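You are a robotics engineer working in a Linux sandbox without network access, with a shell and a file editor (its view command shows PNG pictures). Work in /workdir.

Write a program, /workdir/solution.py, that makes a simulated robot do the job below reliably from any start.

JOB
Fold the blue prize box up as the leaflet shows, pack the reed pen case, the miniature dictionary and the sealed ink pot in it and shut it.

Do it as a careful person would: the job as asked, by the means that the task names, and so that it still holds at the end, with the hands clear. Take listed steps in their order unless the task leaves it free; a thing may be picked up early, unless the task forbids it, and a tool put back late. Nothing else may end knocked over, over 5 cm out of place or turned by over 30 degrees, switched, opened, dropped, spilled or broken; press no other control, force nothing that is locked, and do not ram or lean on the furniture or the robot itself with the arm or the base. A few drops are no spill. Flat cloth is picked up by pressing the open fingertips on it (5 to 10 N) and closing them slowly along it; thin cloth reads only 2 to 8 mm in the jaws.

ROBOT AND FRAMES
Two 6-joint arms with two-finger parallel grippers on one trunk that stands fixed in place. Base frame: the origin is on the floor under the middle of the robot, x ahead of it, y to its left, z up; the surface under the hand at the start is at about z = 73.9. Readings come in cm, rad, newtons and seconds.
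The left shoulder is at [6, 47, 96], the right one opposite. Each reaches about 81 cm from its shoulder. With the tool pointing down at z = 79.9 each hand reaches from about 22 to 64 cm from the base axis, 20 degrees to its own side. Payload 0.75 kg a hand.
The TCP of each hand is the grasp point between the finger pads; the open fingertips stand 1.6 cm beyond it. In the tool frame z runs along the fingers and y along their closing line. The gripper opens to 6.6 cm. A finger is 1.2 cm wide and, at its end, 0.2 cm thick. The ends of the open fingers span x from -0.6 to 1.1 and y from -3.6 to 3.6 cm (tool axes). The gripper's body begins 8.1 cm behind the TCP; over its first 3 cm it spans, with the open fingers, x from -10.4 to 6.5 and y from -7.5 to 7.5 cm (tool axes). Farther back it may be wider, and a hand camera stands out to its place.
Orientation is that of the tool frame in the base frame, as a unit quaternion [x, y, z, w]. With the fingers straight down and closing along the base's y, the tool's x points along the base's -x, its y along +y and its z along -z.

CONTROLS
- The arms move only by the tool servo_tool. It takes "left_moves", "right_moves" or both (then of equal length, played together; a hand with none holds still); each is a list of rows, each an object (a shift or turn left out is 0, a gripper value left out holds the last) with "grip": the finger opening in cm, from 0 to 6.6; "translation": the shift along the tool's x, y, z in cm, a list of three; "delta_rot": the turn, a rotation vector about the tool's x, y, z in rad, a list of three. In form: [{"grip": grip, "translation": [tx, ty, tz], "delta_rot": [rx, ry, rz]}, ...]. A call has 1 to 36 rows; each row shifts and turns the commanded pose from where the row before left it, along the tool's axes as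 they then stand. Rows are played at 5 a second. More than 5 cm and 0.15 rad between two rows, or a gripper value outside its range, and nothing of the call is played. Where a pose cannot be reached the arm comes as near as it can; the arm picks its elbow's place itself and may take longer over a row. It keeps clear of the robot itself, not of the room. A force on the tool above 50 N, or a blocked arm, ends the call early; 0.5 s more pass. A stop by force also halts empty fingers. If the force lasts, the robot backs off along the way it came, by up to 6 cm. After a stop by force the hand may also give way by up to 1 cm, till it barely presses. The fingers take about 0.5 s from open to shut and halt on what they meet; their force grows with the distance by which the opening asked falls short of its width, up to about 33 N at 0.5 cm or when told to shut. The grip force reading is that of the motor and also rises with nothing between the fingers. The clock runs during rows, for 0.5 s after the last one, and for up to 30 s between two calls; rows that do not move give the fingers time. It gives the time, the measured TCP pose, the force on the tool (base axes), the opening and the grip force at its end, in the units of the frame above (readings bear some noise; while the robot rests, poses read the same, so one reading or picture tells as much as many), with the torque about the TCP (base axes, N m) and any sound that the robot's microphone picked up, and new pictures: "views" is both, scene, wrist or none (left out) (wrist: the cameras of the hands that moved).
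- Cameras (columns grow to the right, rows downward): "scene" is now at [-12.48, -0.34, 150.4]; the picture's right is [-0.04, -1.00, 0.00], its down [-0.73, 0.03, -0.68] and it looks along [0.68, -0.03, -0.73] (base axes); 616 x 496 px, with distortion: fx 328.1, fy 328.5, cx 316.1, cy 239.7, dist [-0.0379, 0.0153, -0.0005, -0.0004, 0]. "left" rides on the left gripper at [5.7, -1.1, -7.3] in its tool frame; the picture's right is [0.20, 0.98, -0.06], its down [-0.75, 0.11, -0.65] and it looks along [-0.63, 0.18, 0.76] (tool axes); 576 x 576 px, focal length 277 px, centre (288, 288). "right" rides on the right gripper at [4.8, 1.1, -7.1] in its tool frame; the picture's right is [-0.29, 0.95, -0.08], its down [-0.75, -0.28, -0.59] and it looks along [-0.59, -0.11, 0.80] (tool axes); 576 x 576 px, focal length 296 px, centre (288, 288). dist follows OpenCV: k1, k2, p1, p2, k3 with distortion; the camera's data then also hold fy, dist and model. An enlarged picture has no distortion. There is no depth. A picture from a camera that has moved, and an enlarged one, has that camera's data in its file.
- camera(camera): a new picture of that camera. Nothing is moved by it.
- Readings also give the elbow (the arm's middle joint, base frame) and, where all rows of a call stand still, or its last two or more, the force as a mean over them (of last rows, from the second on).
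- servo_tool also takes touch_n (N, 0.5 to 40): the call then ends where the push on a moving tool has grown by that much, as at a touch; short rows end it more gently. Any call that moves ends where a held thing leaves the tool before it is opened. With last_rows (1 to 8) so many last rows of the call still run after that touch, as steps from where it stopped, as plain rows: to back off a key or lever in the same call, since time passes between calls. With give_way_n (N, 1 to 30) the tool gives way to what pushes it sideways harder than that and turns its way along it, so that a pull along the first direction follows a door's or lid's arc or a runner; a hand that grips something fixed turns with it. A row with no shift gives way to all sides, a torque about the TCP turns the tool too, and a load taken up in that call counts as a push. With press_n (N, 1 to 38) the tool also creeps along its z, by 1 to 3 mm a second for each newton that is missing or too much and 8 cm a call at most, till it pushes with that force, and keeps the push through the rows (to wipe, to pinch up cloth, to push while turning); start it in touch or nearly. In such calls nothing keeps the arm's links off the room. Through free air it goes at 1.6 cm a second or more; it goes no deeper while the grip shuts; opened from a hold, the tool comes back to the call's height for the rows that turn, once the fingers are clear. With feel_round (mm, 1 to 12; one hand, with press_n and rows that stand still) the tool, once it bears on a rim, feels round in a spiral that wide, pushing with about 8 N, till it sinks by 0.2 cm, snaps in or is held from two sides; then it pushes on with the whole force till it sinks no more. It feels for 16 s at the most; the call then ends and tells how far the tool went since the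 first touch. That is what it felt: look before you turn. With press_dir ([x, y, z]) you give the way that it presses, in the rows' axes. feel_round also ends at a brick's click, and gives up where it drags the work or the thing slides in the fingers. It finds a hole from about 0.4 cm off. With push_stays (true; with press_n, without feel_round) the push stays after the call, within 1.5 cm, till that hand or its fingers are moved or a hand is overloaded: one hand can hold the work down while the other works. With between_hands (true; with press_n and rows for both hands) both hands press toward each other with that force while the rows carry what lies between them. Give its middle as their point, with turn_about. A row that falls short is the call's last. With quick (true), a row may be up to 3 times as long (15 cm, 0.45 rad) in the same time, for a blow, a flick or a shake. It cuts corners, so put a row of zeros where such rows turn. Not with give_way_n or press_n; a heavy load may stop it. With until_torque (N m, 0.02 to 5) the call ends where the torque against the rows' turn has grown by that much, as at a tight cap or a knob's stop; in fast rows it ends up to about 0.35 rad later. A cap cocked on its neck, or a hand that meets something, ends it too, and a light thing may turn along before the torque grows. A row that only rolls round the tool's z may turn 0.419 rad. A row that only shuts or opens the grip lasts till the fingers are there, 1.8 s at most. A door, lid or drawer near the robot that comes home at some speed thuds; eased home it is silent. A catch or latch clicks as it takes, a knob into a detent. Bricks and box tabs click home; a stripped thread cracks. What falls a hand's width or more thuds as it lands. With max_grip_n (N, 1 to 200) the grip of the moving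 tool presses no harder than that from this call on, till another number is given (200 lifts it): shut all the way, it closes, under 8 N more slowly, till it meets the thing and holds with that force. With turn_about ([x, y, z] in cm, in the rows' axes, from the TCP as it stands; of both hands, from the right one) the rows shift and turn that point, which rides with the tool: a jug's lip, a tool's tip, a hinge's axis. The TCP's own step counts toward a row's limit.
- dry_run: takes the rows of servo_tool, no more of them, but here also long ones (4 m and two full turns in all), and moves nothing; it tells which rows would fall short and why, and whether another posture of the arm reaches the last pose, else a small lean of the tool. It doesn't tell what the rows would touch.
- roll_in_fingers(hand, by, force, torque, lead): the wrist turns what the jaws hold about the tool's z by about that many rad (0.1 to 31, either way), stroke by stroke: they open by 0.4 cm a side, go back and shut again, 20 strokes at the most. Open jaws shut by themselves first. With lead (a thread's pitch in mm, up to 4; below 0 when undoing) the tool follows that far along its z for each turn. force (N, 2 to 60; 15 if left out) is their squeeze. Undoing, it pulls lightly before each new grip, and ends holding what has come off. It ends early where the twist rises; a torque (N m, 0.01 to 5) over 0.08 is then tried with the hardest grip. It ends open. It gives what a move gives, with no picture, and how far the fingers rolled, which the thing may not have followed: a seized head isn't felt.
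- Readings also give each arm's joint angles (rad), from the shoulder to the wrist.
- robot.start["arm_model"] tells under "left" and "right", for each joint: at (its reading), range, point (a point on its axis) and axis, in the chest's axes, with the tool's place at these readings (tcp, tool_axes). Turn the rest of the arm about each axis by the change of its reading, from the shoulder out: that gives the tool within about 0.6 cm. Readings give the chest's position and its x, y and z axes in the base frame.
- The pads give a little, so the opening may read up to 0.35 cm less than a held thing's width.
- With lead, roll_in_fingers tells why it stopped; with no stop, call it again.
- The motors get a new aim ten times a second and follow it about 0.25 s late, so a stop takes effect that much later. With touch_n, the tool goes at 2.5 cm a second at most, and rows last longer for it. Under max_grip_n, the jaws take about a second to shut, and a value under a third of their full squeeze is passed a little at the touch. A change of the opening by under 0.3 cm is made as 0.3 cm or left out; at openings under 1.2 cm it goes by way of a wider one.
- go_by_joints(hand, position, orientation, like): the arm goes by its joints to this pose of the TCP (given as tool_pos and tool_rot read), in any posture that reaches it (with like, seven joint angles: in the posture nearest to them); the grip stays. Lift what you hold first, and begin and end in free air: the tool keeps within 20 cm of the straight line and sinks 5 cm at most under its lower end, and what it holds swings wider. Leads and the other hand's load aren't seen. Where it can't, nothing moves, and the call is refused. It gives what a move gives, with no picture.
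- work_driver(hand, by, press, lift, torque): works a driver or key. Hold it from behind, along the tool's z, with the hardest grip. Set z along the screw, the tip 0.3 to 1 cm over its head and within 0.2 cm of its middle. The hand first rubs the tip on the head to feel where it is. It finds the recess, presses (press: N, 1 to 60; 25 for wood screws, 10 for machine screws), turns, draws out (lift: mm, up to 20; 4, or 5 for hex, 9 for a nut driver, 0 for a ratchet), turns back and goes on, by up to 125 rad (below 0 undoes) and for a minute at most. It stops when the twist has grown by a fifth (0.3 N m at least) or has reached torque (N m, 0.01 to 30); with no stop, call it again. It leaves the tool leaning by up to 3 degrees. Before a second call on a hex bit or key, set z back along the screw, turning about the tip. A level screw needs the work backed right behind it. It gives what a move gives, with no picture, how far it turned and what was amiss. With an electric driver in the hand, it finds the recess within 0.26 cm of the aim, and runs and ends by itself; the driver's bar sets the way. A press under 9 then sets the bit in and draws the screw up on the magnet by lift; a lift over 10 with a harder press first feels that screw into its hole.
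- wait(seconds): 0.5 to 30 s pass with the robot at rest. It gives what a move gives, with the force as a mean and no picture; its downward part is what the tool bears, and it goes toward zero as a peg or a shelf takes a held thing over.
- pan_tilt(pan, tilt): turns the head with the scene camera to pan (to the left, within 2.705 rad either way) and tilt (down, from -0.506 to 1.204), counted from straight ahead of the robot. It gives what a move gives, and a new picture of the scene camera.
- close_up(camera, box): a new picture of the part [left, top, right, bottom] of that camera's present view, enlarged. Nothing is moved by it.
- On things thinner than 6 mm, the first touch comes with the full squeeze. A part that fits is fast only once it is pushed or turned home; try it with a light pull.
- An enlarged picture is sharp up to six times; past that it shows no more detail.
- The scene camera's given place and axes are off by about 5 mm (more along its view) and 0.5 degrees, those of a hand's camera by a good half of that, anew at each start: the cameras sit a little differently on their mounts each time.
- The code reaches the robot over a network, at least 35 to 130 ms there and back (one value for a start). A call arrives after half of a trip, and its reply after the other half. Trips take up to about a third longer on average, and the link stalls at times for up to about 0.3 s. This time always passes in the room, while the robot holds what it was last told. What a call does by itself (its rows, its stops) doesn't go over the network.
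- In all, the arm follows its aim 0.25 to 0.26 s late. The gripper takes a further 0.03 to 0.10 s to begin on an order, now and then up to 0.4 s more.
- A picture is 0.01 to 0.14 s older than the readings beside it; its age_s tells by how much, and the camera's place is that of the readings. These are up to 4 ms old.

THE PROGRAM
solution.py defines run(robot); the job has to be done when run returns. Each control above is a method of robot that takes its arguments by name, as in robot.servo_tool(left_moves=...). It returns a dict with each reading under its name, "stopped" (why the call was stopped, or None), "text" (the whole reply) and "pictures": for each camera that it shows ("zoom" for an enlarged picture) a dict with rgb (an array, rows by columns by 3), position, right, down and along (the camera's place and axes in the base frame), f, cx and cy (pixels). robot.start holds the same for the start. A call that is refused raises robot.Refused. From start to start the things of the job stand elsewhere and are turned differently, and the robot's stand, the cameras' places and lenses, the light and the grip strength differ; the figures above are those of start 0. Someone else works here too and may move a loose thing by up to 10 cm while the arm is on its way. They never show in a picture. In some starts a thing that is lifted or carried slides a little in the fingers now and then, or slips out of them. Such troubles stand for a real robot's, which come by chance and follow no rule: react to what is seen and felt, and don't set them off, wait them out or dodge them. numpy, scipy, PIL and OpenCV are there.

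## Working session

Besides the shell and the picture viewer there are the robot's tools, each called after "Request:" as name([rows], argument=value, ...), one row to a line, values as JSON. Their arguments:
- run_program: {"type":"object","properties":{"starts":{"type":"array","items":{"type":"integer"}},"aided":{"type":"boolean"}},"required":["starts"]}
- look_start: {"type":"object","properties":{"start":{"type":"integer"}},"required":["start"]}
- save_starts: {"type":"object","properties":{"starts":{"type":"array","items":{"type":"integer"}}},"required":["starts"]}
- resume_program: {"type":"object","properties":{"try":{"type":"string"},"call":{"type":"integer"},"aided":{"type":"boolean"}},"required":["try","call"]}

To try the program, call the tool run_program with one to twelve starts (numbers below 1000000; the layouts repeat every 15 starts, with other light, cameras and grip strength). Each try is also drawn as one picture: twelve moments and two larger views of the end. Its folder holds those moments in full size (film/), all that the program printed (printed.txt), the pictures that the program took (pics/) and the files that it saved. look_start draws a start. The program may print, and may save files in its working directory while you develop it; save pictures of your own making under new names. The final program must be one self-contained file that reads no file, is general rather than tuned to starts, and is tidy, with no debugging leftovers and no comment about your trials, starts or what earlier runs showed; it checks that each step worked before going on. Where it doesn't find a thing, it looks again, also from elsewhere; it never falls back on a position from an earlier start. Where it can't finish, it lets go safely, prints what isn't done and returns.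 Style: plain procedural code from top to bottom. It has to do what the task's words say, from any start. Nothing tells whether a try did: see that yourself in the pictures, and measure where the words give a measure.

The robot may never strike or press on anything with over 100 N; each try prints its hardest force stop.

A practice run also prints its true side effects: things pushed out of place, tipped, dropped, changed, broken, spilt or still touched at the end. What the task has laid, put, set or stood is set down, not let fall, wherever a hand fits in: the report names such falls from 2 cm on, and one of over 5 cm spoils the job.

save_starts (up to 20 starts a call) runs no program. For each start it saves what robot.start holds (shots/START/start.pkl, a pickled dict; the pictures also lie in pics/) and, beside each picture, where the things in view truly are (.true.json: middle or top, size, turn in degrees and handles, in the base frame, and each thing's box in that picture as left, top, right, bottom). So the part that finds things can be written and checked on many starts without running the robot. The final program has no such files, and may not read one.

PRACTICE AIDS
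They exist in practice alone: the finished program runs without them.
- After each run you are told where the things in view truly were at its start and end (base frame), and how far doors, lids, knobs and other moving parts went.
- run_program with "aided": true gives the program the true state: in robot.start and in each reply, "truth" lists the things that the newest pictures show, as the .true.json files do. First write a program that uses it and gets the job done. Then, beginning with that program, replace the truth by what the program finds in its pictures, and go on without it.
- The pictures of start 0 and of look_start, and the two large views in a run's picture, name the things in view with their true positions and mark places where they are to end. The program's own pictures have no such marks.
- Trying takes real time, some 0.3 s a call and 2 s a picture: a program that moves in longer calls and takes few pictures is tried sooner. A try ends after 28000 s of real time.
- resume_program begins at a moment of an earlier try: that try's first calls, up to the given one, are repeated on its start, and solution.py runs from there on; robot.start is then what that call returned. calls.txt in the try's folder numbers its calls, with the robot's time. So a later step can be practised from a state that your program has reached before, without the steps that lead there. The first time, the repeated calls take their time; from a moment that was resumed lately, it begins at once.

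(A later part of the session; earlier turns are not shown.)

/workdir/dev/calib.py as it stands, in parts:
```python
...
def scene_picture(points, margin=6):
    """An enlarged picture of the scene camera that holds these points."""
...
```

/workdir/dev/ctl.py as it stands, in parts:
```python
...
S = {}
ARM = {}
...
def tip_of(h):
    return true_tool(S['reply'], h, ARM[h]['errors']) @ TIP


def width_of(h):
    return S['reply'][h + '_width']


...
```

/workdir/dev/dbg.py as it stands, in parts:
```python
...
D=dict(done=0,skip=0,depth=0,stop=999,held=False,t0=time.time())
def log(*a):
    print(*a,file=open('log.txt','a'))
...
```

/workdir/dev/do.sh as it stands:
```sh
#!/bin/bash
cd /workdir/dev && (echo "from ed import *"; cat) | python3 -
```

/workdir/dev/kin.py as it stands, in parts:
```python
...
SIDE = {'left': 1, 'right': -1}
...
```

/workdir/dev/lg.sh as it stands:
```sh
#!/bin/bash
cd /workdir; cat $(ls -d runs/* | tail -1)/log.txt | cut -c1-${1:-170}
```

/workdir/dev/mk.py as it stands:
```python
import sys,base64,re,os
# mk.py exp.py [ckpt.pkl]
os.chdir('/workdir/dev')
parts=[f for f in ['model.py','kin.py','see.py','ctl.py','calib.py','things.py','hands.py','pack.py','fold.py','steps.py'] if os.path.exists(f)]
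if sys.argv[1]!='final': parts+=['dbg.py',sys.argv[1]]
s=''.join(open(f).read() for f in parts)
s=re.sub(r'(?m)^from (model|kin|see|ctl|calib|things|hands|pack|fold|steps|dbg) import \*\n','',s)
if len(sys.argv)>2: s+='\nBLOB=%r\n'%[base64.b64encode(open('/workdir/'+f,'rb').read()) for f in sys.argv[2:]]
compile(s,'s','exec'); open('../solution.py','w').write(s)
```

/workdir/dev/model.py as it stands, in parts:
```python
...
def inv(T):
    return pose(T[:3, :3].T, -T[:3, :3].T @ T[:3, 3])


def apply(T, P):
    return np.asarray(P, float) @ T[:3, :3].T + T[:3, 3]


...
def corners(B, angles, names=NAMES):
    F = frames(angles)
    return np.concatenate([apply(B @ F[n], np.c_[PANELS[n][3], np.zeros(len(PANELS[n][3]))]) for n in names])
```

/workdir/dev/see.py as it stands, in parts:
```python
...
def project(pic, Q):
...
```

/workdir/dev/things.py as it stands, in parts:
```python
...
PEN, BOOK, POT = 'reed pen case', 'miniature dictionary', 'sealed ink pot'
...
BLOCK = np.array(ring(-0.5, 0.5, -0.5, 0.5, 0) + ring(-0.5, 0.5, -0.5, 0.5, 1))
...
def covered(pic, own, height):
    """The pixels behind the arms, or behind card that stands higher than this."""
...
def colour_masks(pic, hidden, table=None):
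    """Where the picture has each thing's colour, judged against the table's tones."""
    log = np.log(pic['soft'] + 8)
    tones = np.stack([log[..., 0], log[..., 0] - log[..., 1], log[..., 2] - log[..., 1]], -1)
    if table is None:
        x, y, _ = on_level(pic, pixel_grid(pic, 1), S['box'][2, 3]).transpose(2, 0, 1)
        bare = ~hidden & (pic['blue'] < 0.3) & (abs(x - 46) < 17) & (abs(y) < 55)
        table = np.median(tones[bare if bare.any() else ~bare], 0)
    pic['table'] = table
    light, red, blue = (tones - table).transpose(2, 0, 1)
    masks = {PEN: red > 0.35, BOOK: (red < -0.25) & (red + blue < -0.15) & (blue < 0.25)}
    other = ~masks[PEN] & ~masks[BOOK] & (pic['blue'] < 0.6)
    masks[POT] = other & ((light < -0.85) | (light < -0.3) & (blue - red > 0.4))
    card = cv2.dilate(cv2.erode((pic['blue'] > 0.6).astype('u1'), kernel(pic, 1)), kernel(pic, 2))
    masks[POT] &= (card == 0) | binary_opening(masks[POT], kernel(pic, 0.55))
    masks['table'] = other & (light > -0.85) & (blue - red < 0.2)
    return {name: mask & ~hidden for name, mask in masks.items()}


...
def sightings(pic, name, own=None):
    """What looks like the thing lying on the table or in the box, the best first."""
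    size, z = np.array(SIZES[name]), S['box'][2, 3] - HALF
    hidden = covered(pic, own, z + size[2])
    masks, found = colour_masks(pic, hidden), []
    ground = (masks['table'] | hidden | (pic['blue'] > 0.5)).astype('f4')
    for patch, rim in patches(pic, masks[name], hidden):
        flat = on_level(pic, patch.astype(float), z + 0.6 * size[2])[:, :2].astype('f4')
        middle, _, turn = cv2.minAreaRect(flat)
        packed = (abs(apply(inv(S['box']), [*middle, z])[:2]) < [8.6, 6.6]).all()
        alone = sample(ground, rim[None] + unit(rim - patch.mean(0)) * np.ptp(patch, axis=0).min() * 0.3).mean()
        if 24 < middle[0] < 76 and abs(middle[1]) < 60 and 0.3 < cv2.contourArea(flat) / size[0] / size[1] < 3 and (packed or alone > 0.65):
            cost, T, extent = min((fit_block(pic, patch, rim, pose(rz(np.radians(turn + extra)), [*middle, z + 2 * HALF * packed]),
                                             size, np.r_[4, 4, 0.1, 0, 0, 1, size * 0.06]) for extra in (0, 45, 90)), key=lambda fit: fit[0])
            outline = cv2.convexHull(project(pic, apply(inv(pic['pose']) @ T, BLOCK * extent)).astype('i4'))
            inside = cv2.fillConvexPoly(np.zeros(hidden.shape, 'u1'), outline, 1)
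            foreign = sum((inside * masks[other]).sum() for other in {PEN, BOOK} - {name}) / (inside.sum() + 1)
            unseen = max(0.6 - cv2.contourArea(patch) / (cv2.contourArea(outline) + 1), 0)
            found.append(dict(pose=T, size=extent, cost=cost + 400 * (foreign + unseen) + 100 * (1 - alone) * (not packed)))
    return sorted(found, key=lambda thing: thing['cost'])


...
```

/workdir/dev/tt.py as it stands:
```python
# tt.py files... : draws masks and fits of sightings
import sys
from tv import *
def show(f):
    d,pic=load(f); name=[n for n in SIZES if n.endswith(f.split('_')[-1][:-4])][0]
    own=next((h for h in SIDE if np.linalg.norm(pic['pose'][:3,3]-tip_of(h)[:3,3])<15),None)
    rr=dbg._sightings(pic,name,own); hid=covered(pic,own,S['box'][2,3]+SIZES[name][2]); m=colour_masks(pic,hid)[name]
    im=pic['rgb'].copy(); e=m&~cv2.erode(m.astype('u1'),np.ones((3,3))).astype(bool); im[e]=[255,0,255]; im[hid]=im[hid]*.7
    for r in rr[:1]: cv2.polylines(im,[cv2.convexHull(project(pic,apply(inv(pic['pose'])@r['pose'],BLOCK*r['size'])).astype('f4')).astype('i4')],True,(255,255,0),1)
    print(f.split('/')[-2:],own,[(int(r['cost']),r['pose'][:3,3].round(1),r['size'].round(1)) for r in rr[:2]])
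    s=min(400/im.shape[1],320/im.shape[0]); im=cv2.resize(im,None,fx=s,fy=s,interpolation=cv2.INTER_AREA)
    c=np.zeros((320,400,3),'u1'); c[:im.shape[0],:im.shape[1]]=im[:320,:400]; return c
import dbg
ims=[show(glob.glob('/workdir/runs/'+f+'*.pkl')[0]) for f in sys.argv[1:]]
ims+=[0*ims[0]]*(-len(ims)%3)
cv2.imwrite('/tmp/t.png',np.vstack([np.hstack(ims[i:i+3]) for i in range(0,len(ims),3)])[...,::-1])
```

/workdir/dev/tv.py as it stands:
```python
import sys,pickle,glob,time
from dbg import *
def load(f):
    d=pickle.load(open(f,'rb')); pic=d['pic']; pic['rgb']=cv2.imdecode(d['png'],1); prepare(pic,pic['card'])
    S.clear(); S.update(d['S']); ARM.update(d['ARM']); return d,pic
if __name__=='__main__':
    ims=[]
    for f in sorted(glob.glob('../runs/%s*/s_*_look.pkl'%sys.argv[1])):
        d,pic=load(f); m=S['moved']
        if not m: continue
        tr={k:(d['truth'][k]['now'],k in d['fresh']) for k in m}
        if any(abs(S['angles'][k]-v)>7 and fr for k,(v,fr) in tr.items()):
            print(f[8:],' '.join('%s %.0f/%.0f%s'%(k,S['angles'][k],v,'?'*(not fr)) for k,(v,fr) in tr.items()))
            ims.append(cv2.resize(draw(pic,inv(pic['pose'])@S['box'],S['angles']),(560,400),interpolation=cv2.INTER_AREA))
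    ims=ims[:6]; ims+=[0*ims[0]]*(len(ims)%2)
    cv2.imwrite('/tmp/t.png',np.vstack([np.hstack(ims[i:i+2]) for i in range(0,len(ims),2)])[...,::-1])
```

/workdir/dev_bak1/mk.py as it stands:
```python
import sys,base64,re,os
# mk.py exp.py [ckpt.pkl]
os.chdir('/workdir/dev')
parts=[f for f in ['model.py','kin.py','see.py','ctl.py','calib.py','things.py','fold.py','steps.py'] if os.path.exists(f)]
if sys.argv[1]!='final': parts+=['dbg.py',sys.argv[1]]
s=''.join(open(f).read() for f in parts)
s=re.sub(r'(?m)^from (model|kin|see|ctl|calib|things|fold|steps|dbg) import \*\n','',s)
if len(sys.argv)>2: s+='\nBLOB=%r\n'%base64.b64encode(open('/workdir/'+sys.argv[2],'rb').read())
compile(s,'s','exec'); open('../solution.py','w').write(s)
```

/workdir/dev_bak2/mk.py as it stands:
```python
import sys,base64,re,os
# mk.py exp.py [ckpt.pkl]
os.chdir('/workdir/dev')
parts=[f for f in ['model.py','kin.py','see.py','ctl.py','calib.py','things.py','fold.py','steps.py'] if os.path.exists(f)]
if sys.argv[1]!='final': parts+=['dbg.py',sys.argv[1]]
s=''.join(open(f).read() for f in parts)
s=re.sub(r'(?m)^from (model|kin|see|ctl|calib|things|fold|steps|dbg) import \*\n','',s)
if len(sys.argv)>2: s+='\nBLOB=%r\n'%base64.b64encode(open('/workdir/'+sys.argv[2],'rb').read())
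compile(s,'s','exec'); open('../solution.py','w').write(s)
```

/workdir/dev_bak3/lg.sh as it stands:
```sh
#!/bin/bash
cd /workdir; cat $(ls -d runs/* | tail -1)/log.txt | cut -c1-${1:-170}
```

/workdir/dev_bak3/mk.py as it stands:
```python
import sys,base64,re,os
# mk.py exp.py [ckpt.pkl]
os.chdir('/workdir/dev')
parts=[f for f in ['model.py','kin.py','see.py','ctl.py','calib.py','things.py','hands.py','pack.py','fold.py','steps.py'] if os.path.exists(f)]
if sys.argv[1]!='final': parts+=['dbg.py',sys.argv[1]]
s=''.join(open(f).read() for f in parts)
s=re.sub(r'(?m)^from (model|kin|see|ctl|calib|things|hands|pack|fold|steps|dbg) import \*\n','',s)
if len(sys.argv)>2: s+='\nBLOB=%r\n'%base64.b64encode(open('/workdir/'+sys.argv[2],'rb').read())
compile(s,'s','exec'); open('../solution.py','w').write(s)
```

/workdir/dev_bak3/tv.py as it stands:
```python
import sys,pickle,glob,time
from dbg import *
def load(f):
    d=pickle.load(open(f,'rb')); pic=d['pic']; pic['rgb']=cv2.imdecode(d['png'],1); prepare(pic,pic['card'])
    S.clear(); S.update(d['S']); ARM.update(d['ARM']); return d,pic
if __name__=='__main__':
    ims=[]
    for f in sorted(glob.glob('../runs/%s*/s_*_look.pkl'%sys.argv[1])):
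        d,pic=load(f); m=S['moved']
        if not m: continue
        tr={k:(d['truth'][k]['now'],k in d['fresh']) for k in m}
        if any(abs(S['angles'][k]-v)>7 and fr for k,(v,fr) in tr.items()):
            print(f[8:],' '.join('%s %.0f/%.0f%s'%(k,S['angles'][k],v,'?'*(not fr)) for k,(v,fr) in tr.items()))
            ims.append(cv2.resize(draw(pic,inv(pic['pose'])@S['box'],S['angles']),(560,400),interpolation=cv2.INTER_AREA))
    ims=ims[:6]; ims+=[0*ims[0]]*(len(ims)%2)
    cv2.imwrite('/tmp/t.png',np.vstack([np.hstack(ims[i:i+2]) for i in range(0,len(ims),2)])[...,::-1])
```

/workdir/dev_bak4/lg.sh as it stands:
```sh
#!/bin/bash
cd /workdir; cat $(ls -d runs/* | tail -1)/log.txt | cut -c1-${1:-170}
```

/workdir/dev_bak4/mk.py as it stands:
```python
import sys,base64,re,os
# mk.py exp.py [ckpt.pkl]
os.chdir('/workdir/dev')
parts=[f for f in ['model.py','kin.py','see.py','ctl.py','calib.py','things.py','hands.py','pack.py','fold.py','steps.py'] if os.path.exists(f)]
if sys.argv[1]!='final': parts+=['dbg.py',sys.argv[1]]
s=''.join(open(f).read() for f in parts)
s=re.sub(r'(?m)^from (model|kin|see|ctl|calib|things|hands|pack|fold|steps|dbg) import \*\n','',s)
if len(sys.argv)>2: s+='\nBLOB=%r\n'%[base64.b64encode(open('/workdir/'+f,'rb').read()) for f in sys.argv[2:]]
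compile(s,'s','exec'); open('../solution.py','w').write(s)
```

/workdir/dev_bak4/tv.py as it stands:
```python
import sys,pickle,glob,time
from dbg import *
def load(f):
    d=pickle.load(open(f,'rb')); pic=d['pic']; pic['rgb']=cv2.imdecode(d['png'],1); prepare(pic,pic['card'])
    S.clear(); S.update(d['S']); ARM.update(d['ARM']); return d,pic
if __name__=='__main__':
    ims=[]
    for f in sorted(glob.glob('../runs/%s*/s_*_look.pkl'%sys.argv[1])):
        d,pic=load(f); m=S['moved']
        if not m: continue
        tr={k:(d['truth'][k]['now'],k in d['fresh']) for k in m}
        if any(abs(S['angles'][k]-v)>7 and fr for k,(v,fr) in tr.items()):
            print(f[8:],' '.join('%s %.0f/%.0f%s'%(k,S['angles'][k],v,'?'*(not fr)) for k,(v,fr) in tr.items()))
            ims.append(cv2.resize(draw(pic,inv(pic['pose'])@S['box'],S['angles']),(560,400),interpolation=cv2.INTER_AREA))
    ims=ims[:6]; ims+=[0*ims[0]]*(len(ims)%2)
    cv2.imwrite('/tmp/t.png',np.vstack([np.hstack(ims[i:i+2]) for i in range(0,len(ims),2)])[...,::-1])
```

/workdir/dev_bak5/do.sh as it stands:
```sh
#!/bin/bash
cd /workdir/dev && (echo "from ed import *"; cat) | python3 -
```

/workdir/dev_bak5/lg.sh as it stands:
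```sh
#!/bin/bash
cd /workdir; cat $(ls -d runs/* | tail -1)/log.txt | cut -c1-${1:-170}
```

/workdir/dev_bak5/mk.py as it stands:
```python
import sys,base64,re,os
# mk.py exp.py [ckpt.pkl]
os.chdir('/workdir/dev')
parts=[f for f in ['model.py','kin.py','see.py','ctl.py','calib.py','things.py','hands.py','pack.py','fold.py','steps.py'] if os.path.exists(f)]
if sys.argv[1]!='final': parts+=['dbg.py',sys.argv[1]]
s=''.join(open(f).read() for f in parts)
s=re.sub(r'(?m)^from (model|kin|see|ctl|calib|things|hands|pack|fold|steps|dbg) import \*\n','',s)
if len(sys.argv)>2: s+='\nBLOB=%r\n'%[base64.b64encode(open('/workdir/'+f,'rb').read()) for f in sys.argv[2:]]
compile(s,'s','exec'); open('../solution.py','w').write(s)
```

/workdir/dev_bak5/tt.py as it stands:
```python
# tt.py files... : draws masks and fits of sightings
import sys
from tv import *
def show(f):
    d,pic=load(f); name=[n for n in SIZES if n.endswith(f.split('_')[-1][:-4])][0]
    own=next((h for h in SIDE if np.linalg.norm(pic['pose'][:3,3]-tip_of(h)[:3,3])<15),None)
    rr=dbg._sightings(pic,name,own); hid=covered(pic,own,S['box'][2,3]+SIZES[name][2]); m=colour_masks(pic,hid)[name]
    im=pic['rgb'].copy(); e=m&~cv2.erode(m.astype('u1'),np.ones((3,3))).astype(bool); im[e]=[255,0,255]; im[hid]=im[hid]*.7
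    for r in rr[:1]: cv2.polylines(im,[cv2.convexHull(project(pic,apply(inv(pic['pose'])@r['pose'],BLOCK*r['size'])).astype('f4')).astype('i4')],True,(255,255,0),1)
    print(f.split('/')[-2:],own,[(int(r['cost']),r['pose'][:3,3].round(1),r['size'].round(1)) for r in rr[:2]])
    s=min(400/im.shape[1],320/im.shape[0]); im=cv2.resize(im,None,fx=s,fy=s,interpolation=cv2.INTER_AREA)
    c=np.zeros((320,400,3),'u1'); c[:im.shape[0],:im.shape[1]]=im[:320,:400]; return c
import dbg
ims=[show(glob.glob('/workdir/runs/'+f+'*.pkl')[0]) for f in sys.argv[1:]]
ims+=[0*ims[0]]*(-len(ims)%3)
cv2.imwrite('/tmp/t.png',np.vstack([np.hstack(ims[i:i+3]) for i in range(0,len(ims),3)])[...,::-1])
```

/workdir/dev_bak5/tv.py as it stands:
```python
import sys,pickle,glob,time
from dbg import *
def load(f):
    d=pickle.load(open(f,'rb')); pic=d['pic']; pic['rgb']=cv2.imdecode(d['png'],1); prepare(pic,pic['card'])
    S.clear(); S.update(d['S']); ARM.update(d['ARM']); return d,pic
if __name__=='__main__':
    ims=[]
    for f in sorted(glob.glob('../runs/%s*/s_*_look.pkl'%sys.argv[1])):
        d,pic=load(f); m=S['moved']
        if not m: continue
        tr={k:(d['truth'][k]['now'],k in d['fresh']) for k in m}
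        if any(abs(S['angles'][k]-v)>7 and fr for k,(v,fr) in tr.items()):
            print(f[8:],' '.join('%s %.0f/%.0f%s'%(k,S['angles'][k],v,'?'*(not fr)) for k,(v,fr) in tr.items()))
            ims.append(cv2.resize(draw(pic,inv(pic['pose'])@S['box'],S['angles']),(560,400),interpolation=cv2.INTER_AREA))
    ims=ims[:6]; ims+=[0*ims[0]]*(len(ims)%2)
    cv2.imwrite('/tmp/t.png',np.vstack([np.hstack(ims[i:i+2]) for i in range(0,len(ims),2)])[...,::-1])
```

```bash
cd /workdir/dev && sed -n '/== 3/,/== 5/p' ../runs/078_start64/log.txt | cut -c1-140; python3 tt.py 078_start64/s_035_dict 078_start64/s_041_dict 078_start64/s_042_dict 078_start64/s_048_dict 078_start64/s_036_pot 078_start64/s_035_pot 2>&1 | cut -c1-200
```

```text
== 3 find_things case dictionary pot #32 t48 real 38
   see #34 scene case [8] [57.3 35.3] [33.  35.9 -0.2] [13.5  2.7  2.2] err [-0.1  0.2] -0
   see #34 scene case [] 
   see #35 scene case [2] [57.3 35.3] [33.  35.9 -0.2] [13.7  2.7  2.2] err [-0.1  0.2] 0
   see #35 scene dictionary [] 
   see #35 scene dictionary [] 
   see #35 scene pot [] 
   see #35 scene pot [15] [ 41.7 -37.3] [-12.7 -22.7  -0.2] [3.1 3.3 1.9] err [0.1 0. ] -0
   see #36 scene pot [17] [ 41.6 -37.1] [-12.7 -22.5  -0.2] [3.6 3.4 2. ] err [-0.   0.2] -0
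   see #41 scene dictionary [] 
   see #41 scene dictionary [75] [ 53.9 -32.7] [  0.3 -23.9  -0.2] [7.1 4.6 1.3] err [ 2.1 -0.6] 2
   see #41 left dictionary [] 
   see #41 right dictionary [85] [ 52.8 -31.8] [ -0.3 -22.6  -0.1] [4.1 5.6 2.7] err [1.1 0.2] 89
   see #42 scene dictionary [12] [ 52.  -32.1] [ -1.1 -22.5  -0.1] [8.3 5.3 2.5] err [ 0.3 -0. ] 1
== 4 make_room case #42 t53 real 47
   see #44 scene case [3] [57.3 35.3] [33.  35.9 -0.2] [13.7  2.7  2.2] err [-0.1  0.2] 0
== 5 make_room dictionary #44 t56 real 49
['078_start64', 's_035_dictionary.pkl'] None []
['078_start64', 's_041_dictionary.pkl'] right [(85, array([ 52.8, -31.8,  73.7]), array([4.1, 5.6, 2.7]))]
['078_start64', 's_042_dictionary.pkl'] None [(12, array([ 52. , -32.1,  73.7]), array([8.3, 5.3, 2.5]))]
['078_start64', 's_048_dictionary.pkl'] right []
['078_start64', 's_036_pot.pkl'] None [(17, array([ 41.6, -37.1,  73.7]), array([3.6, 3.4, 2. ]))]
['078_start64', 's_035_pot.pkl'] None [(15, array([ 41.7, -37.3,  73.7]), array([3.1, 3.3, 1.9]))]
```

View /tmp/t.png

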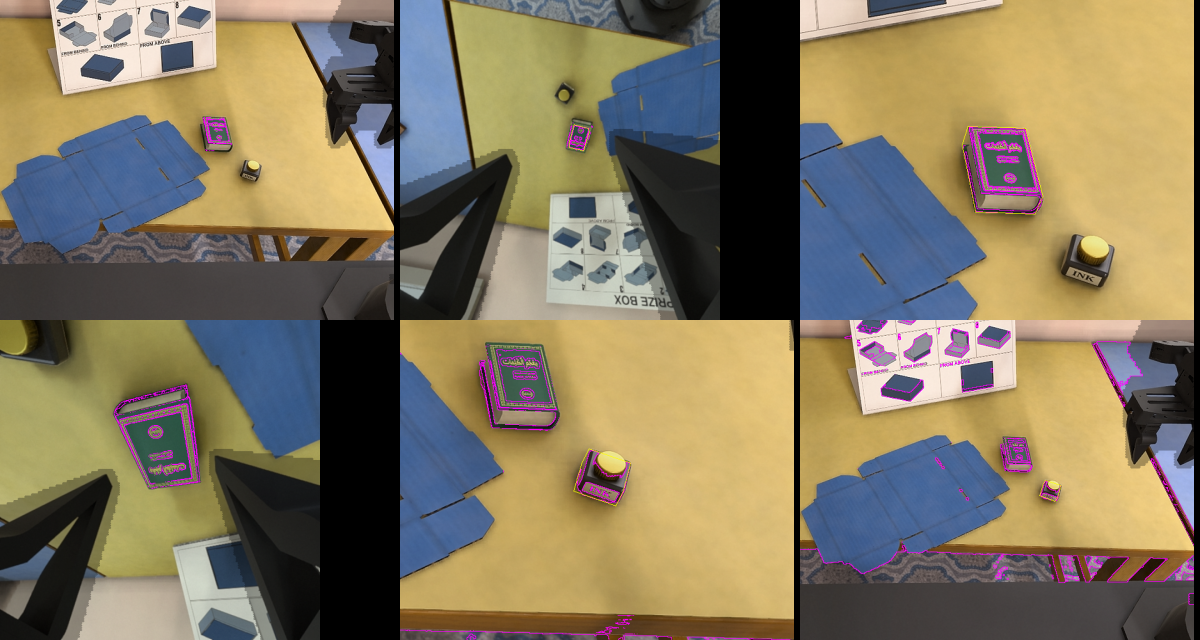

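```bash
cd /workdir/dev && cat tv.py ts.py; grep -n "^def prepare\|^def picture\|'blue'\] *=" -A3 see.py | head -30; cat > tc.py <<'E'
from tv import *
import os
for d in sorted(glob.glob('/workdir/runs/0[67][58]_start*'),key=lambda d:int(d.split('start')[1])%15):
    if not d.split('/')[-1][:3] in('065','068','078'): continue
    o=[]; seen=set()
    for f in sorted(glob.glob(d+'/s_*_dictionary.pkl'))[1:]:
        r,pic=load(f); own=next((h for h in SIDE if np.linalg.norm(pic['pose'][:3,3]-tip_of(h)[:3,3])<15),None)
        if own in seen or BOOK not in S['things']: continue
        seen.add(own); t=S['things'][BOOK]
        hid=covered(pic,own,S['box'][2,3]+2.6); colour_masks(pic,hid)
        m=cv2.fillConvexPoly(np.zeros(hid.shape,'u1'),cv2.convexHull(project(pic,apply(inv(pic['pose'])@t['pose'],BLOCK[4:]*t['size']*[.8,.8,1])).astype('i4')),1)>0
        L=np.log(pic['soft']+8); T=np.stack([L[...,1],L[...,0]-L[...,1],L[...,2]-L[...,1]],-1)
        b=T[m]; b=b[b[:,1]<np.percentile(b[:,1],60)]; c=T[(pic['blue']>.8)&~hid]
        o.append('t %5.2f %5.2f b %5.2f %5.2f c %5.2f %5.2f'%(*pic['table'][1:],*np.median(b,0)[1:],*(np.median(c,0)[1:] if len(c) else (0,0))))
    print('%2d'%(int(d.split('start')[1])%15),' | '.join(o))
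E
python3 tc.py | sed 's/0\././g'
```

```text
import sys,pickle,glob,time
from dbg import *
def load(f):
    d=pickle.load(open(f,'rb')); pic=d['pic']; pic['rgb']=cv2.imdecode(d['png'],1); prepare(pic,pic['card'])
    S.clear(); S.update(d['S']); ARM.update(d['ARM']); return d,pic
if __name__=='__main__':
    ims=[]
    for f in sorted(glob.glob('../runs/%s*/s_*_look.pkl'%sys.argv[1])):
        d,pic=load(f); m=S['moved']
        if not m: continue
        tr={k:(d['truth'][k]['now'],k in d['fresh']) for k in m}
        if any(abs(S['angles'][k]-v)>7 and fr for k,(v,fr) in tr.items()):
            print(f[8:],' '.join('%s %.0f/%.0f%s'%(k,S['angles'][k],v,'?'*(not fr)) for k,(v,fr) in tr.items()))
            ims.append(cv2.resize(draw(pic,inv(pic['pose'])@S['box'],S['angles']),(560,400),interpolation=cv2.INTER_AREA))
    ims=ims[:6]; ims+=[0*ims[0]]*(len(ims)%2)
    cv2.imwrite('/tmp/t.png',np.vstack([np.hstack(ims[i:i+2]) for i in range(0,len(ims),2)])[...,::-1])
# ts.py RUNGLOB name : re-runs sightings offline on recorded close pictures
import sys
from tv import *
import dbg
from multiprocessing import Pool
def one(f):
    cv2.setNumThreads(1); d,pic=load(f); name=[n for n in SIZES if n.endswith(sys.argv[2])][0]
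    own=next((h for h in SIDE if np.linalg.norm(pic['pose'][:3,3]-tip_of(h)[:3,3])<15),None)
    if name not in d['fresh'] or 'toff' not in S or (not own and pic['f']<1500): return None
    t=d['fresh'][name]; T=S['scene']@S['toff']; p=apply(T,t['centre']); rr=dbg._sightings(pic,name,own); per=90 if name==POT else 180
    bad=[(int(r['cost']),r['pose'][:2,3].round()) for r in rr if np.linalg.norm(r['pose'][:2,3]-p[:2])>=4 and r['cost']<150]; rr=[r for r in rr if np.linalg.norm(r['pose'][:2,3]-p[:2])<4]
    if bad: print('FALSE',f[8:],own,bad)
    if not in_view(pic,project(pic,apply(inv(pic['pose']),p)),60): return None
    if not rr: return f[8:],own,[9,9,9,999]
    return f[8:],own,[*(rr[0]['pose'][:2,3]-p[:2]),(yaw_of(rr[0]['pose'])-t['yaw']-yaw_of(T)-90*(name==BOOK)+per/2)%per-per/2,rr[0]['cost']]
with Pool(2) as p: R=[r for r in p.map(one,sorted(glob.glob('../runs/%s/s_*_%s.pkl'%tuple(sys.argv[1:3])))) if r]
for hand in (0,1):
    A=np.array([r[2] for r in R if bool(r[1])==hand]); print('hand' if hand else 'scene',len(A),np.median(A,0),np.percentile(abs(A),90,axis=0))
for f,o,e in R:
    if np.hypot(*e[:2])>(.6 if o else 1) or abs(e[2])>7 or e[3]>85: print(f,o,np.round(e,1))
72:def prepare(pic, card=None):
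73-    """Adds how much each pixel looks like the blue card; card is the card's blue ratio in this camera."""
74-    pic['soft'] = cv2.GaussianBlur(pic['rgb'].astype('f4'), (0, 0), 0.7)
75-    ratio = blue_ratio(pic['soft'])
--
80:    pic['blue'] = np.clip((ratio / card - 0.3) / 0.45, 0, 1) * (pic['soft'][..., 2] > 0.9 * pic['soft'][..., 1])
81-    pic['linear'] = pic['soft'][..., 2] - 0.6 * pic['soft'][..., 0]
82-    return pic
83-
 0 t  .15 -.31 b -.37 -.31 c -.22  .30
 0 t  .09 -.32 b -.58 -.24 c -.35  .32
 1 t  .04 -.18 b -.47 -.16 c -.26  .33 | t  .10 -.29 b -.54 -.33 c -.21  .31
 1 t  .06 -.25 b -.35 -.20 c -.28  .27 | t  .12 -.25 b -.44 -.27 c -.31  .19
 2 t  .03 -.10 b -.47 -.16 c -.40  .38 | t  .09 -.20 b -.47 -.28 c -.32  .25
 2 t  .24 -.11 b -.38 -.14 c -.39  .41 | t  .22 -.23 b -.47 -.26 c  .00  .00
 3 t  .09 -.26 b -.48 -.27 c -.27  .35 | t  .14 -.33 b  .16 -.34 c -.27  .23
 4 t  .17 -.17 b -.37 -.15 c -.34  .26 | t  .11 -.17 b -.42 -.12 c -.32  .28
 4 t  .15 -.48 b -.39 -.19 c -.31  .36 | t  .03 -.48 b -.54 -.19 c -.39  .37
 5 t  .08 -.33 b -.44 -.27 c -.31  .33
 5 t  .18 -.23 b -.50 -.33 c -.38  .25
 5 t  .07 -.42 b -.48 -.32 c -.34  .35
 6 t  .14 -.22 b -.50 -.35 c -.43  .23
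 6 t  .13 -.29 b -.34 -.22 c -.21  .28 | t  .15 -.24 b -.34 -.21 c  .00  .00
 7 t  .07 -.29 b -.46 -.34 c -.30  .22 | t  .10 -.28 b -.59 -.36 c -.30  .38
 8 t  .14 -.23 b -.62 -.43 c -.42  .23 | t  .26 -.14 b -.60 -.36 c -.28  .32
 8 t  .08 -.37 b -.52 -.28 c -.45  .31 | t  .11 -.40 b -.53 -.33 c -.40  .27
 9 
 9 
 9 t  .10 -.21 b -.42 -.29 c -.40  .24
10 t  .14 -.11 b -.43 -.18 c -.41  .36
10 t  .18 -.19 b -.48 -.24 c -.29  .35 | t  .34 -.33 b -.58 -.39 c -.31  .28
10 t  .12 -.19 b -.61 -.35 c -.29  .36
11 t  .07 -.18 b -.54 -.24 c -.31  .41 | t  .11 -.16 b -.48 -.22 c  .00  .00
12 t  .15 -.12 b -.43 -.27 c -.31  .41 | t  .10 -.23 b  .12 -.24 c -.34  .45
12 t  .09 -.25 b -.42 -.20 c -.32  .38 | t  .02 -.28 b -.55 -.23 c -.35  .35
12 t  .17 -.12 b -.51 -.36 c -.39  .36 | t  .11 -.05 b -.73 -.40 c -.54  .42
13 t  .03 -.47 b -.51 -.44 c -.37  .23 | t -.02 -.54 b -.69 -.54 c -.42  .26
14 t  .18 -.32 b -.51 -.39 c -.30  .38 | t  .04 -.39 b -.48 -.43 c -.37  .23
14 
```

```bash
cd /workdir/dev && grep -n "BOOK:" ../dev_bak5/things.py | tail -1; python3 ts.py '0[67][58]_start*' dictionary; cd ..; dev/do.sh <<'E'
sub('things.py',"BOOK: (red < -0.25) & (red + blue < -0.15) & (blue < 0.25)}","BOOK: (red < -0.25) & (tones[..., 1:].sum(-1) < -0.27) & (tones[..., 2] < 0.06)}")
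sub('things.py',"(packed or alone > 0.65)","(packed or alone > (0.4 if name == BOOK else 0.6))")
E
cd dev;  python3 ts.py '0[67][58]_start*' dictionary
```

```text
46:    masks = {PEN: red > 0.35, BOOK: (red < -0.3) & (tones[..., 1] < -0.22) & (tones[..., 2] < -0.05)}
scene 102 [ 0.11 -0.08  0.3   8.98] [ 0.27  0.16  0.88 15.69]
hand 42 [ 0.44 -0.02  0.48 25.91] [  9.   9.   9. 999.]
068_start54/s_041_dictionary.pkl right [ 0.6 -0.4 -1.6 32. ]
068_start54/s_047_dictionary.pkl right [  9   9   9 999]
068_start54/s_057_dictionary.pkl right [ 0.7 -0.5 -1.3 49.7]
068_start54/s_063_dictionary.pkl right [  9   9   9 999]
068_start54/s_073_dictionary.pkl right [ 0.6 -0.5 -2.8 43.4]
068_start54/s_079_dictionary.pkl right [  9   9   9 999]
068_start54/s_089_dictionary.pkl right [ 0.6 -0.4 -0.6 39.6]
068_start54/s_095_dictionary.pkl right [  9   9   9 999]
068_start54/s_105_dictionary.pkl right [ 0.7 -0.4 -1.4 44.7]
068_start54/s_111_dictionary.pkl right [  9   9   9 999]
068_start54/s_121_dictionary.pkl right [ 0.7 -0.4 -0.7 53.6]
068_start54/s_127_dictionary.pkl right [  9   9   9 999]
068_start59/s_044_dictionary.pkl right [ 0.7  0.1  0.9 21.8]
078_start64/s_041_dictionary.pkl right [ 1.1  0.2 89.4 85.3]
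078_start64/s_048_dictionary.pkl right [  9   9   9 999]
078_start64/s_056_dictionary.pkl right [  9   9   9 999]
078_start64/s_065_dictionary.pkl right [  9   9   9 999]
078_start64/s_073_dictionary.pkl right [  9   9   9 999]
078_start64/s_081_dictionary.pkl right [  9   9   9 999]
078_start64/s_089_dictionary.pkl right [  9   9   9 999]
scene 102 [ 0.11 -0.08  0.34  9.15] [ 0.27  0.16  0.92 16.96]
hand 42 [ 0.31 -0.07  0.48 13.94] [  9.   9.   9. 999.]
068_start54/s_041_dictionary.pkl right [ 0.6 -0.4 -1.6 32. ]
068_start54/s_047_dictionary.pkl right [  9   9   9 999]
068_start54/s_057_dictionary.pkl right [ 0.7 -0.5 -1.3 49.7]
068_start54/s_063_dictionary.pkl right [  9   9   9 999]
068_start54/s_073_dictionary.pkl right [ 0.6 -0.5 -2.8 43.4]
068_start54/s_079_dictionary.pkl right [  9   9   9 999]
068_start54/s_089_dictionary.pkl right [ 0.6 -0.4 -0.6 39.6]
068_start54/s_095_dictionary.pkl right [  9   9   9 999]
068_start54/s_105_dictionary.pkl right [ 0.7 -0.4 -1.4 44.7]
068_start54/s_111_dictionary.pkl right [  9   9   9 999]
068_start54/s_121_dictionary.pkl right [ 0.7 -0.4 -0.7 53.6]
068_start54/s_127_dictionary.pkl right [  9   9   9 999]
068_start59/s_044_dictionary.pkl right [ 0.7  0.1  1.  19.7]
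078_start64/s_041_dictionary.pkl right [ 0.8 -0.2  1.1 54.6]
```

```bash
cd /workdir/dev && sed -n '/== 4/,$p' ../runs/068_start54/log.txt | head -14 | cut -c1-150; cat pack.py; python3 sm.py 078_start62 22 29 | cut -c1-330
```

```text
from hands import *
# ---------------------------------------------------------------- moving the things

WORK, PACK = (39.3, -9), (39.5, -5.5)
FREE = [(24, -25), (37, -33), (44, -33), (56, -26), (56, 19), (45, 27), (24, 27)]
SPOTS = {PEN: (0, 4.15), BOOK: (-2.6, -1.25), POT: (4.7, -1.4)}


def in_box(name):
    return (abs(apply(inv(S['box']), S['things'][name]['pose'][:3, 3])[:2]) < [8.6, 6.6]).all()


def grasp_pose(h, name):
    """Fingers across the thing's width, leaning along its length as far as the arm's reach needs."""
    thing, period = S['things'][name], 90 if name == POT else 180
    p = thing['pose'][:3, 3]
    outward = yaw_of(S['box']) if in_box(name) else np.degrees(np.arctan2(*(p - shoulder(h))[1::-1]))
    heading = outward + (yaw_of(thing['pose']) - outward + period / 2) % period - period / 2
    thing['pose'] = pose(rz(np.radians(heading)), p)
    tip = pose(aim(heading, np.interp(p[0], [52, 59], [14, 25])), p + Z)
    return leaned(h, leaned(h, tip, tip[:3, 1]), margin=0.3)


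def pick(h, name):
    """Goes over the thing, takes its exact place from the hand's camera and grips it."""
    for _ in range(4):
        tip = grasp_pose(h, name)
        travel({h: key(tip @ pose(None, -6 * Z), 6.6)}, within=0.4)
        thing = S['things'][name]
        seen = [t for t in sightings(hand_picture(h), name, h) if t['cost'] < 120 and distance(t, thing) < 3]
        if not seen:
            raise RuntimeError('it is no longer there')
        S['things'][name] = seen[0]
        if distance(seen[0], thing) < 1.2:
            break
    tip, width = grasp_pose(h, name), S['things'][name]['size'][1]
    move({h: [key(tip @ pose(None, -3.5 * Z), min(width + (1.2 if in_box(name) else 2.6), 6.6))]}, step=1, within=0.15)
    move({h: [tip]}, step=0.6, within=0.2)
    move({h: [key(tip, 0)] * 8}, max_grip_n=15)
    if abs(width_of(h) - width) > 0.9 or np.linalg.norm(gap(tip, tip_of(h))[:3]) > 0.8:
        raise RuntimeError('the grip has missed')
    ARM[h]['load'] = tip
    return tip


def carry_height(name, target):
    """How high the fingertips must be for the thing to pass over all that lies on its way."""
    thing, F = S['things'][name], np.array(list(frames(S['angles']).values()))[RIM_PANEL]
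    rims = apply(S['box'], np.einsum('nij,nj->ni', F[:, :3, :3], RIM_POINT) + F[:, :3, 3])
    points = np.concatenate([rims] + [block(t) + 1.5 * Z for other, t in S['things'].items() if other != name])
    near = outside(points[:, :2], np.r_[block(thing), block(dict(thing, pose=target))][:, :2]) < 4.5
    return max([0.5, *(points[near, 2] - S['box'][2, 3])]) + 2.1


def put(name, h, spot, packing):
    """Carries a thing to a pose on the table, or in the box's frame, and sets it down there."""
    tip = pick(h, name)
    in_hand = inv(S['things'][name]['pose']) @ tip
    target = S['box'] @ spot if packing else spot
    height = carry_height(name, target)
    move({h: [raised(tip, height)]}, step=1)
    move({h: [raised(target @ in_hand, height)]}, step=1.5, within=0.4)
    if packing:
        if look() > 3:
            raise RuntimeError('the box has moved')
        target = S['box'] @ spot
        move({h: [raised(target @ in_hand, 6.3)]}, step=1.2, within=0.15)
    if width_of(h) < 1.5:
        raise RuntimeError('it has slipped out')
    down = pose(None, -0.15 * Z) @ target @ in_hand
    move({h: [down]}, step=0.4)
    if tip_of(h)[2, 3] > down[2, 3] + 0.8:
        raise RuntimeError('it does not go down there')
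    ARM[h]['load'], S['things'][name]['pose'] = None, target
    move({h: [key(down, min(width_of(h) + 0.9, 6.6))] * 4 + [raised(down, 7)]}, step=0.8, max_grip_n=200)


def in_the_way(points):
    fingers = apply(S['box'], [(u, v, 0) for u in (-2, 2) for v in (-19, 30)])
    return outside(points[:, :2], np.r_[FREE, corners(S['box'], S['angles'])[:, :2], fingers[:, :2]])


def parking_spot(name, h):
    """The nearest bare place on the table that is clear of the work and within easy reach."""
    thing, z = S['things'][name], S['box'][2, 3] - HALF
    xs, ys, pic = np.arange(24, 62, 0.5), np.arange(10, 54, 0.5) * SIDE[h], side_picture(h)
    grid = np.stack(np.meshgrid(xs, ys, indexing='ij'), -1).reshape(-1, 2)
    table = colour_masks(pic, covered(pic, None, z + 1))['table'].astype('f4')
    free = (top_view(pic, cv2.medianBlur(table, 3), z, xs, ys)[0].ravel() > 0.5) | (outside(grid, block(thing)[:, :2]) < 2.5)
    free &= in_the_way(grid) > 1.5
    low_camera = -grasp_pose(h, name)[2, 2] < cos(30)
    for other in set(S['things']) - {name}:
        points = block(S['things'][other])
        free &= outside(grid, np.r_[points, points + 8 * low_camera * X][:, :2]) > 3
    shape = np.ones((2 * np.ceil(thing['size'][:2]) + 3).astype(int))
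    fits = cv2.erode(free.reshape(len(xs), -1).astype('u1'), shape, borderValue=0).ravel() > 0
    if not fits.any():
        raise RuntimeError('there is no room for it')
    cost = np.linalg.norm(grid - thing['pose'][:2, 3], axis=1) + 3 * np.maximum(abs(grid[:, 0] - 47) - 5, 0)
    return pose(None, [*grid[fits][cost[fits].argmin()], z])


def nearer_hand(name):
    return 'left' if (name == PEN if in_box(name) else S['things'][name]['pose'][1, 3] > 0) else 'right'


def make_room(name):
    """Sets a thing aside if it lies where the blank or the hands have to go, or at the end of the arm's reach."""
    def is_clear():
        h = nearer_hand(name)
        return in_the_way(block(S['things'][name])).min() > 1 and -grasp_pose(h, name)[2, 2] > cos(26)

    persist(find_things, name)
    if not is_clear():
        put(name, nearer_hand(name), parking_spot(name, nearer_hand(name)), False)
        persist(find_things, name)
    return is_clear()


def pack(name):
    def is_packed():
        u, v, _ = apply(inv(S['box']), block(S['things'][name])).T
        return abs(u).max() < 7.9 and -5.2 < v.min() and v.max() < 6.6

    persist(find_things, name)
    if not is_packed():
        look()
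        persist(slide_box, PACK)
        put(name, nearer_hand(name), pose(None, (*SPOTS[name], HALF)), True)
        persist(find_things, name)
        look()
    return is_packed()


##### 078_start62
22 fold_wall near_wing #391 | CHECK 401 {'hands': -0.2} | ins e(0.1 -0.0 0.0) p6 | (near_wing=152) | d0.5 near_wing=90
23 fold_wall far_wing #408 | CHECK 411 {'hands': -0.5} | ins e(-0.3 -0.2 -0.1) p3 | (far_wing=161) | far_wing=93
24 fold_wall flap #419 | CHECK 428 {'hands': -0.4} | ins e(0.1 0.1 -0.0) p6 | (flap=101) | flap=58
25 raise_back #434 | (inner=92 lid=9) | back=45 lid=0 top=88
26 pack case #455 | case->[40.1, -1.5, 90.9] -1.0 1 | far_be=86 | case->[40.1, -1.1, 74.6] -1.0 0
27 pack dictionary #480 | dictionary->[37.1, -6.7, 80.6] -92.0 0 | case->[40.0, -1.4, 74.6] 0.0 0 | dictionary->[37.0, -7.4, 74.9] -90.0 0 | d0.6
28 pack pot #505 | s[34, 205]err [-0.4 0.4] -1 | r[77]err [-0.5 0.2] -2 | pot->[45.1, -7.4, 81.0] -90.0 1 | pot->[45.1, -7.6, 75.2] -89.0 0
29 shut_lid #532 | back=91 far_be=90 lid=61 near_be=90 EST far_be 83/90 near_wing 93/90 | [555 1017s] stopped in row 12 (right hand): the held thing left the tool | (flap=87 lid=93) | (flap=77) | d0.7 EST back 60/90? lid 44/93? flap 93/77 far_wing 90/93? near_wing 79/90? | FAILED shut_lid
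29 shut_lid #568 | EST flap 93/77 | lid=55 EST lid 44/55 flap 93/77 near_wing 79/90 | back=51 far_be=86 EST back 60/51 lid 44/55 | d0.5 back=87 far_be=89 far_wing=91 lid=69 EST flap 93/77 far_be 83/89 near_wing 86/90 | (back=88 flap=85 lid=95) | (flap=77) | d0.5 EST back 61/88? lid 44/95? flap 97/77 near_wing 77/89 | FAILED shut
29 shut_lid #603 | EST flap 97/77 near_wing 77/89 | lid=56 EST lid 44/56 flap 97/77 near_wing 77/89 | back=51 far_be=86 near_be=86 EST back 61/51 lid 44/56 | back=86 far_be=89 lid=71 near_be=89 EST lid 68/71 flap 97/77 far_be 83/89 | [627 1166s] stopped in row 9 (right hand): the held thing left the tool | (back=88 flap=85 lid=9
29 shut_lid #640 | EST flap 98/78 near_wing 75/89 | lid=56 EST lid 44/56 flap 98/78 far_wing 80/90 near_wing 75/89 | back=51 far_be=86 EST back 61/51 lid 44/56 far_wing 80/90 | back=87 far_be=89 lid=70 EST flap 98/78 far_be 83/89 far_wing 47/90 | (flap=85 lid=95) | (flap=79) | d0.6 EST back 62/88? lid 43/95? flap 97/79 near_wing
29 shut_lid #670 | EST flap 97/79 near_wing 74/89 | back=51 lid=56 EST back 62/51 lid 43/56 flap 97/79 near_wing 74/89 | far_be=87 EST back 62/51 lid 43/56 | back=87 far_be=89 lid=71 EST flap 97/79 far_be 83/89 | (back=89 flap=86 lid=94) | (flap=80) | d0.7 EST back 62/89? lid 43/94? flap 98/80 near_wing 74/89 | FAILED shut_lid
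29 shut_lid #701 | EST flap 98/80 near_wing 74/89 | back=51 lid=56 EST back 62/51 lid 43/56 flap 98/80 near_wing 74/89 | far_be=86 EST back 62/51 lid 43/56 flap 98/80 | back=86 far_be=89 lid=72 EST lid 69/72 flap 98/80 | (back=88 flap=84 lid=95) | (flap=80) | d0.6 EST back 62/88? lid 43/95? flap 97/80 near_wing 74/89 | FAILED sh
```

```bash
cd /workdir; cat > dev/e6.py <<'E'
D.update(steps=1,maxfail=1,held=True)
_w3=work; _tf=tuck_flap
def tuck_flap():
    D['on']=1; _tf(); D['on']=0
def work(p,*a,**o):
    _w3(p,*a,**o)
    if D.get('on'):
        B=inv(S['box']); e={h:((B@tip_of(h))-(B@ARM[h]['goal']))[1:3,3].round(2) for h in SIDE}
        scene_picture(corners(S['box'],S['angles']),14); t=S['robot'].truth; f=S['robot'].fresh
        log(list(p),'eR',e['right'],'eL',e['left'],'p %.0f %.0f'%(ARM['right']['push'][1],ARM['left']['push'][1]),'w %.1f/%.1f'%(width_of('right'),ARM['right']['grip']),*('%s %.0f%s'%(k,t[k]['now'],'?'*(k not in f)) for k in('back','lid','flap')),t['floor']['centre'][1])
E
python3 dev/mk.py e6.py runs/078_start{61,62,70}/ck_28_*.pkl; ls runs/078_start{61,62,70}/ck_28_*.pkl
```

```text
runs/078_start61/ck_28_525.pkl
runs/078_start62/ck_28_532.pkl
runs/078_start70/ck_28_609.pkl
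```

Request:
resume_program(try="078_start62", call=532, aided=true)

```text
start 62: the program ran to its end; ended at 1047 s after 42 calls; force stops 0; side effects: none; picture: runs/093_start62/film.png
truly, at the start (base frame, cm): blue prize box middle [44.9, -3.7, 73.3], turned -10.0 degrees; reed pen case middle [47.9, 38.5, 74.3], turned 14.0 degrees; blue prize box inside top [44.9, -3.5, 73.5], turned -10.0 degrees; miniature dictionary middle [58.4, -27.9, 74.6], turned -91.0 degrees; sealed ink pot middle [38.2, -31.2, 74.9], turned -74.0 degrees; blue prize box left lid wing middle [38.2, 15.1, 73.3], turned to 0.0 degrees (shut 90.0, open 0.0); blue prize box lid middle [47.8, 13.2, 73.3], turned to -0.0 degrees (shut 90.0, open 0.0); blue prize box left back ear middle [35.7, 6.8, 73.3], turned to 0.0 degrees (shut 90.0, open 0.0); blue prize box inner wall middle [42.5, -17.2, 73.3], turned to 0.0 degrees (shut 90.0, open 0.0); blue prize box lid flap middle [49.2, 20.9, 73.3], turned to 0.0 degrees (shut 90.0, open 0.0); blue prize box wall top middle [42.9, -14.8, 73.3], turned to -0.0 degrees (shut 90.0, open 0.0); blue prize box back wall middle [46.4, 5.0, 73.3], turned to -0.0 degrees (shut 90.0, open 0.0); blue prize box front wall middle [43.3, -12.4, 73.3], turned to -0.0 degrees (shut 90.0, open 0.0); blue prize box left front ear middle [32.6, -10.7, 73.3], turned to -0.0 degrees (shut 90.0, open 0.0); blue prize box left side middle [34.2, -1.8, 73.3], turned to 0.0 degrees (shut 90.0, open 0.0); blue prize box right lid wing middle [57.5, 11.7, 73.3], turned to 0.0 degrees (shut 90.0, open 0.0)
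truly, at the end (base frame, cm): blue prize box middle [39.8, -7.2, 73.3], turned 0.0 degrees; reed pen case middle [40.1, -2.4, 74.6], turned 0.0 degrees; blue prize box inside top [39.8, -7.0, 73.5], turned 0.0 degrees; miniature dictionary middle [37.1, -8.2, 74.9], turned -91.0 degrees; sealed ink pot middle [45.3, -8.5, 75.2], turned -89.0 degrees; blue prize box wall top middle [39.8, -13.5, 77.7], turned to 87.7 degrees (shut 90.0, open 0.0); blue prize box left front ear middle [33.8, -13.5, 75.5], turned to 89.5 degrees (shut 90.0, open 0.0); blue prize box front wall middle [39.8, -13.8, 75.5], turned to 89.3 degrees (shut 90.0, open 0.0); blue prize box inner wall middle [39.8, -13.1, 75.6], turned to 91.3 degrees (shut 90.0, open 0.0); blue prize box right front ear middle [45.7, -13.5, 75.5], turned to 89.5 degrees (shut 90.0, open 0.0); blue prize box lid flap middle [39.8, -3.2, 88.4], turned to 73.4 degrees (shut 90.0, open 0.0); blue prize box left side middle [31.1, -7.2, 75.5], turned to 89.6 degrees (shut 90.0, open 0.0)
truly, parts that move: blue prize box left lid wing turns from 90 (shut) to 0 (open) degrees: 0 at the start, 0 to 151.7 on the way, 89.6 at the end; blue prize box lid turns from 90 (shut) to 0 (open) degrees: -0 at the start, -0.3 to 94.4 on the way, 83.6 at the end; blue prize box left back ear turns from 90 (shut) to 0 (open) degrees: 0 at the start, -4.4 to 146.1 on the way, 89.7 at the end; blue prize box inner wall turns from 90 (shut) to 0 (open) degrees: 0 at the start, -0.8 to 110.1 on the way, 91.3 at the end; blue prize box lid flap turns from 90 (shut) to 0 (open) degrees: 0 at the start, 0 to 131.4 on the way, 73.4 at the end; blue prize box wall top turns from 90 (shut) to 0 (open) degrees: -0 at the start, -0 to 97.3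 on the way, 87.7 at the end; blue prize box back wall turns from 90 (shut) to 0 (open) degrees: -0 at the start, -0.8 to 90.6 on the way, 88.8 at the end; blue prize box front wall turns from 90 (shut) to 0 (open) degrees: -0 at the start, -0.1 to 92.9 on the way, 89.3 at the end
failed shut_lid  573
```

```bash
cd /workdir && dev/lg.sh | cut -c1-170
```

```text
== 29 shut_lid  #532 t971 real 709
   look #533 d0.0 s0.72 (39.6 -6.1 0.6) back=44 far=90 far_be=86 far_fe=90 far_wing=93 flap=58 front=89 inner=91 near=90 near_be=86 near_fe=90 near_wing=90 top=88  
   look #535 d0.0 s0.72 (39.6 -6.1 0.6)   
   look #539 d0.0 s0.74 (39.6 -6.1 0.7)   
   look #545 d0.3 s0.80 (39.5 -6.4 0.4) back=91 far_be=90 lid=60 near_be=90  EST far_be 83/90
['right'] eR [0.34 0.58] eL [-0.17  0.06] p 1 -1 w 4.6/4.7 back 90 lid 61 flap 68 -6.4
['left'] eR [0.4  0.63] eL [-0.08 -0.11] p 1 -2 w 4.6/4.7 back 90 lid 62 flap 68 -6.3
['right'] eR [0.16 0.18] eL [ 0.09 -0.08] p 4 -2 w 2.8/2.8 back 84 lid 72 flap 117 -6.4
['left'] eR [0.15 0.17] eL [-0.03  0.01] p 4 -4 w 2.8/2.8 back 84 lid 72 flap 121 -6.5
['right'] eR [0.39 0.9 ] eL [-0.31  0.09] p 4 -4 w 2.1/2.1 back 87 lid 75 flap 131 -6.7
['left', 'right'] eR [-0.19 -0.13] eL [-0.21 -0.16] p 0 -1 w 4.8/4.7 back 88 lid 86 flap 92 -7.1
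   held #566 back=89 flap=86 lid=94 [39.8, -7.1] 0.0 
   held #572 flap=73 [39.8, -7.2] 0.0 
   look #573 d0.8 s0.65 (39.8 -7.2 0.3)   EST back 61/89? lid 44/94? flap 94/73 near_wing 76/90?
   FAILED shut_lid 
   failed #574  [39.8, -7.2] 0.0 
```

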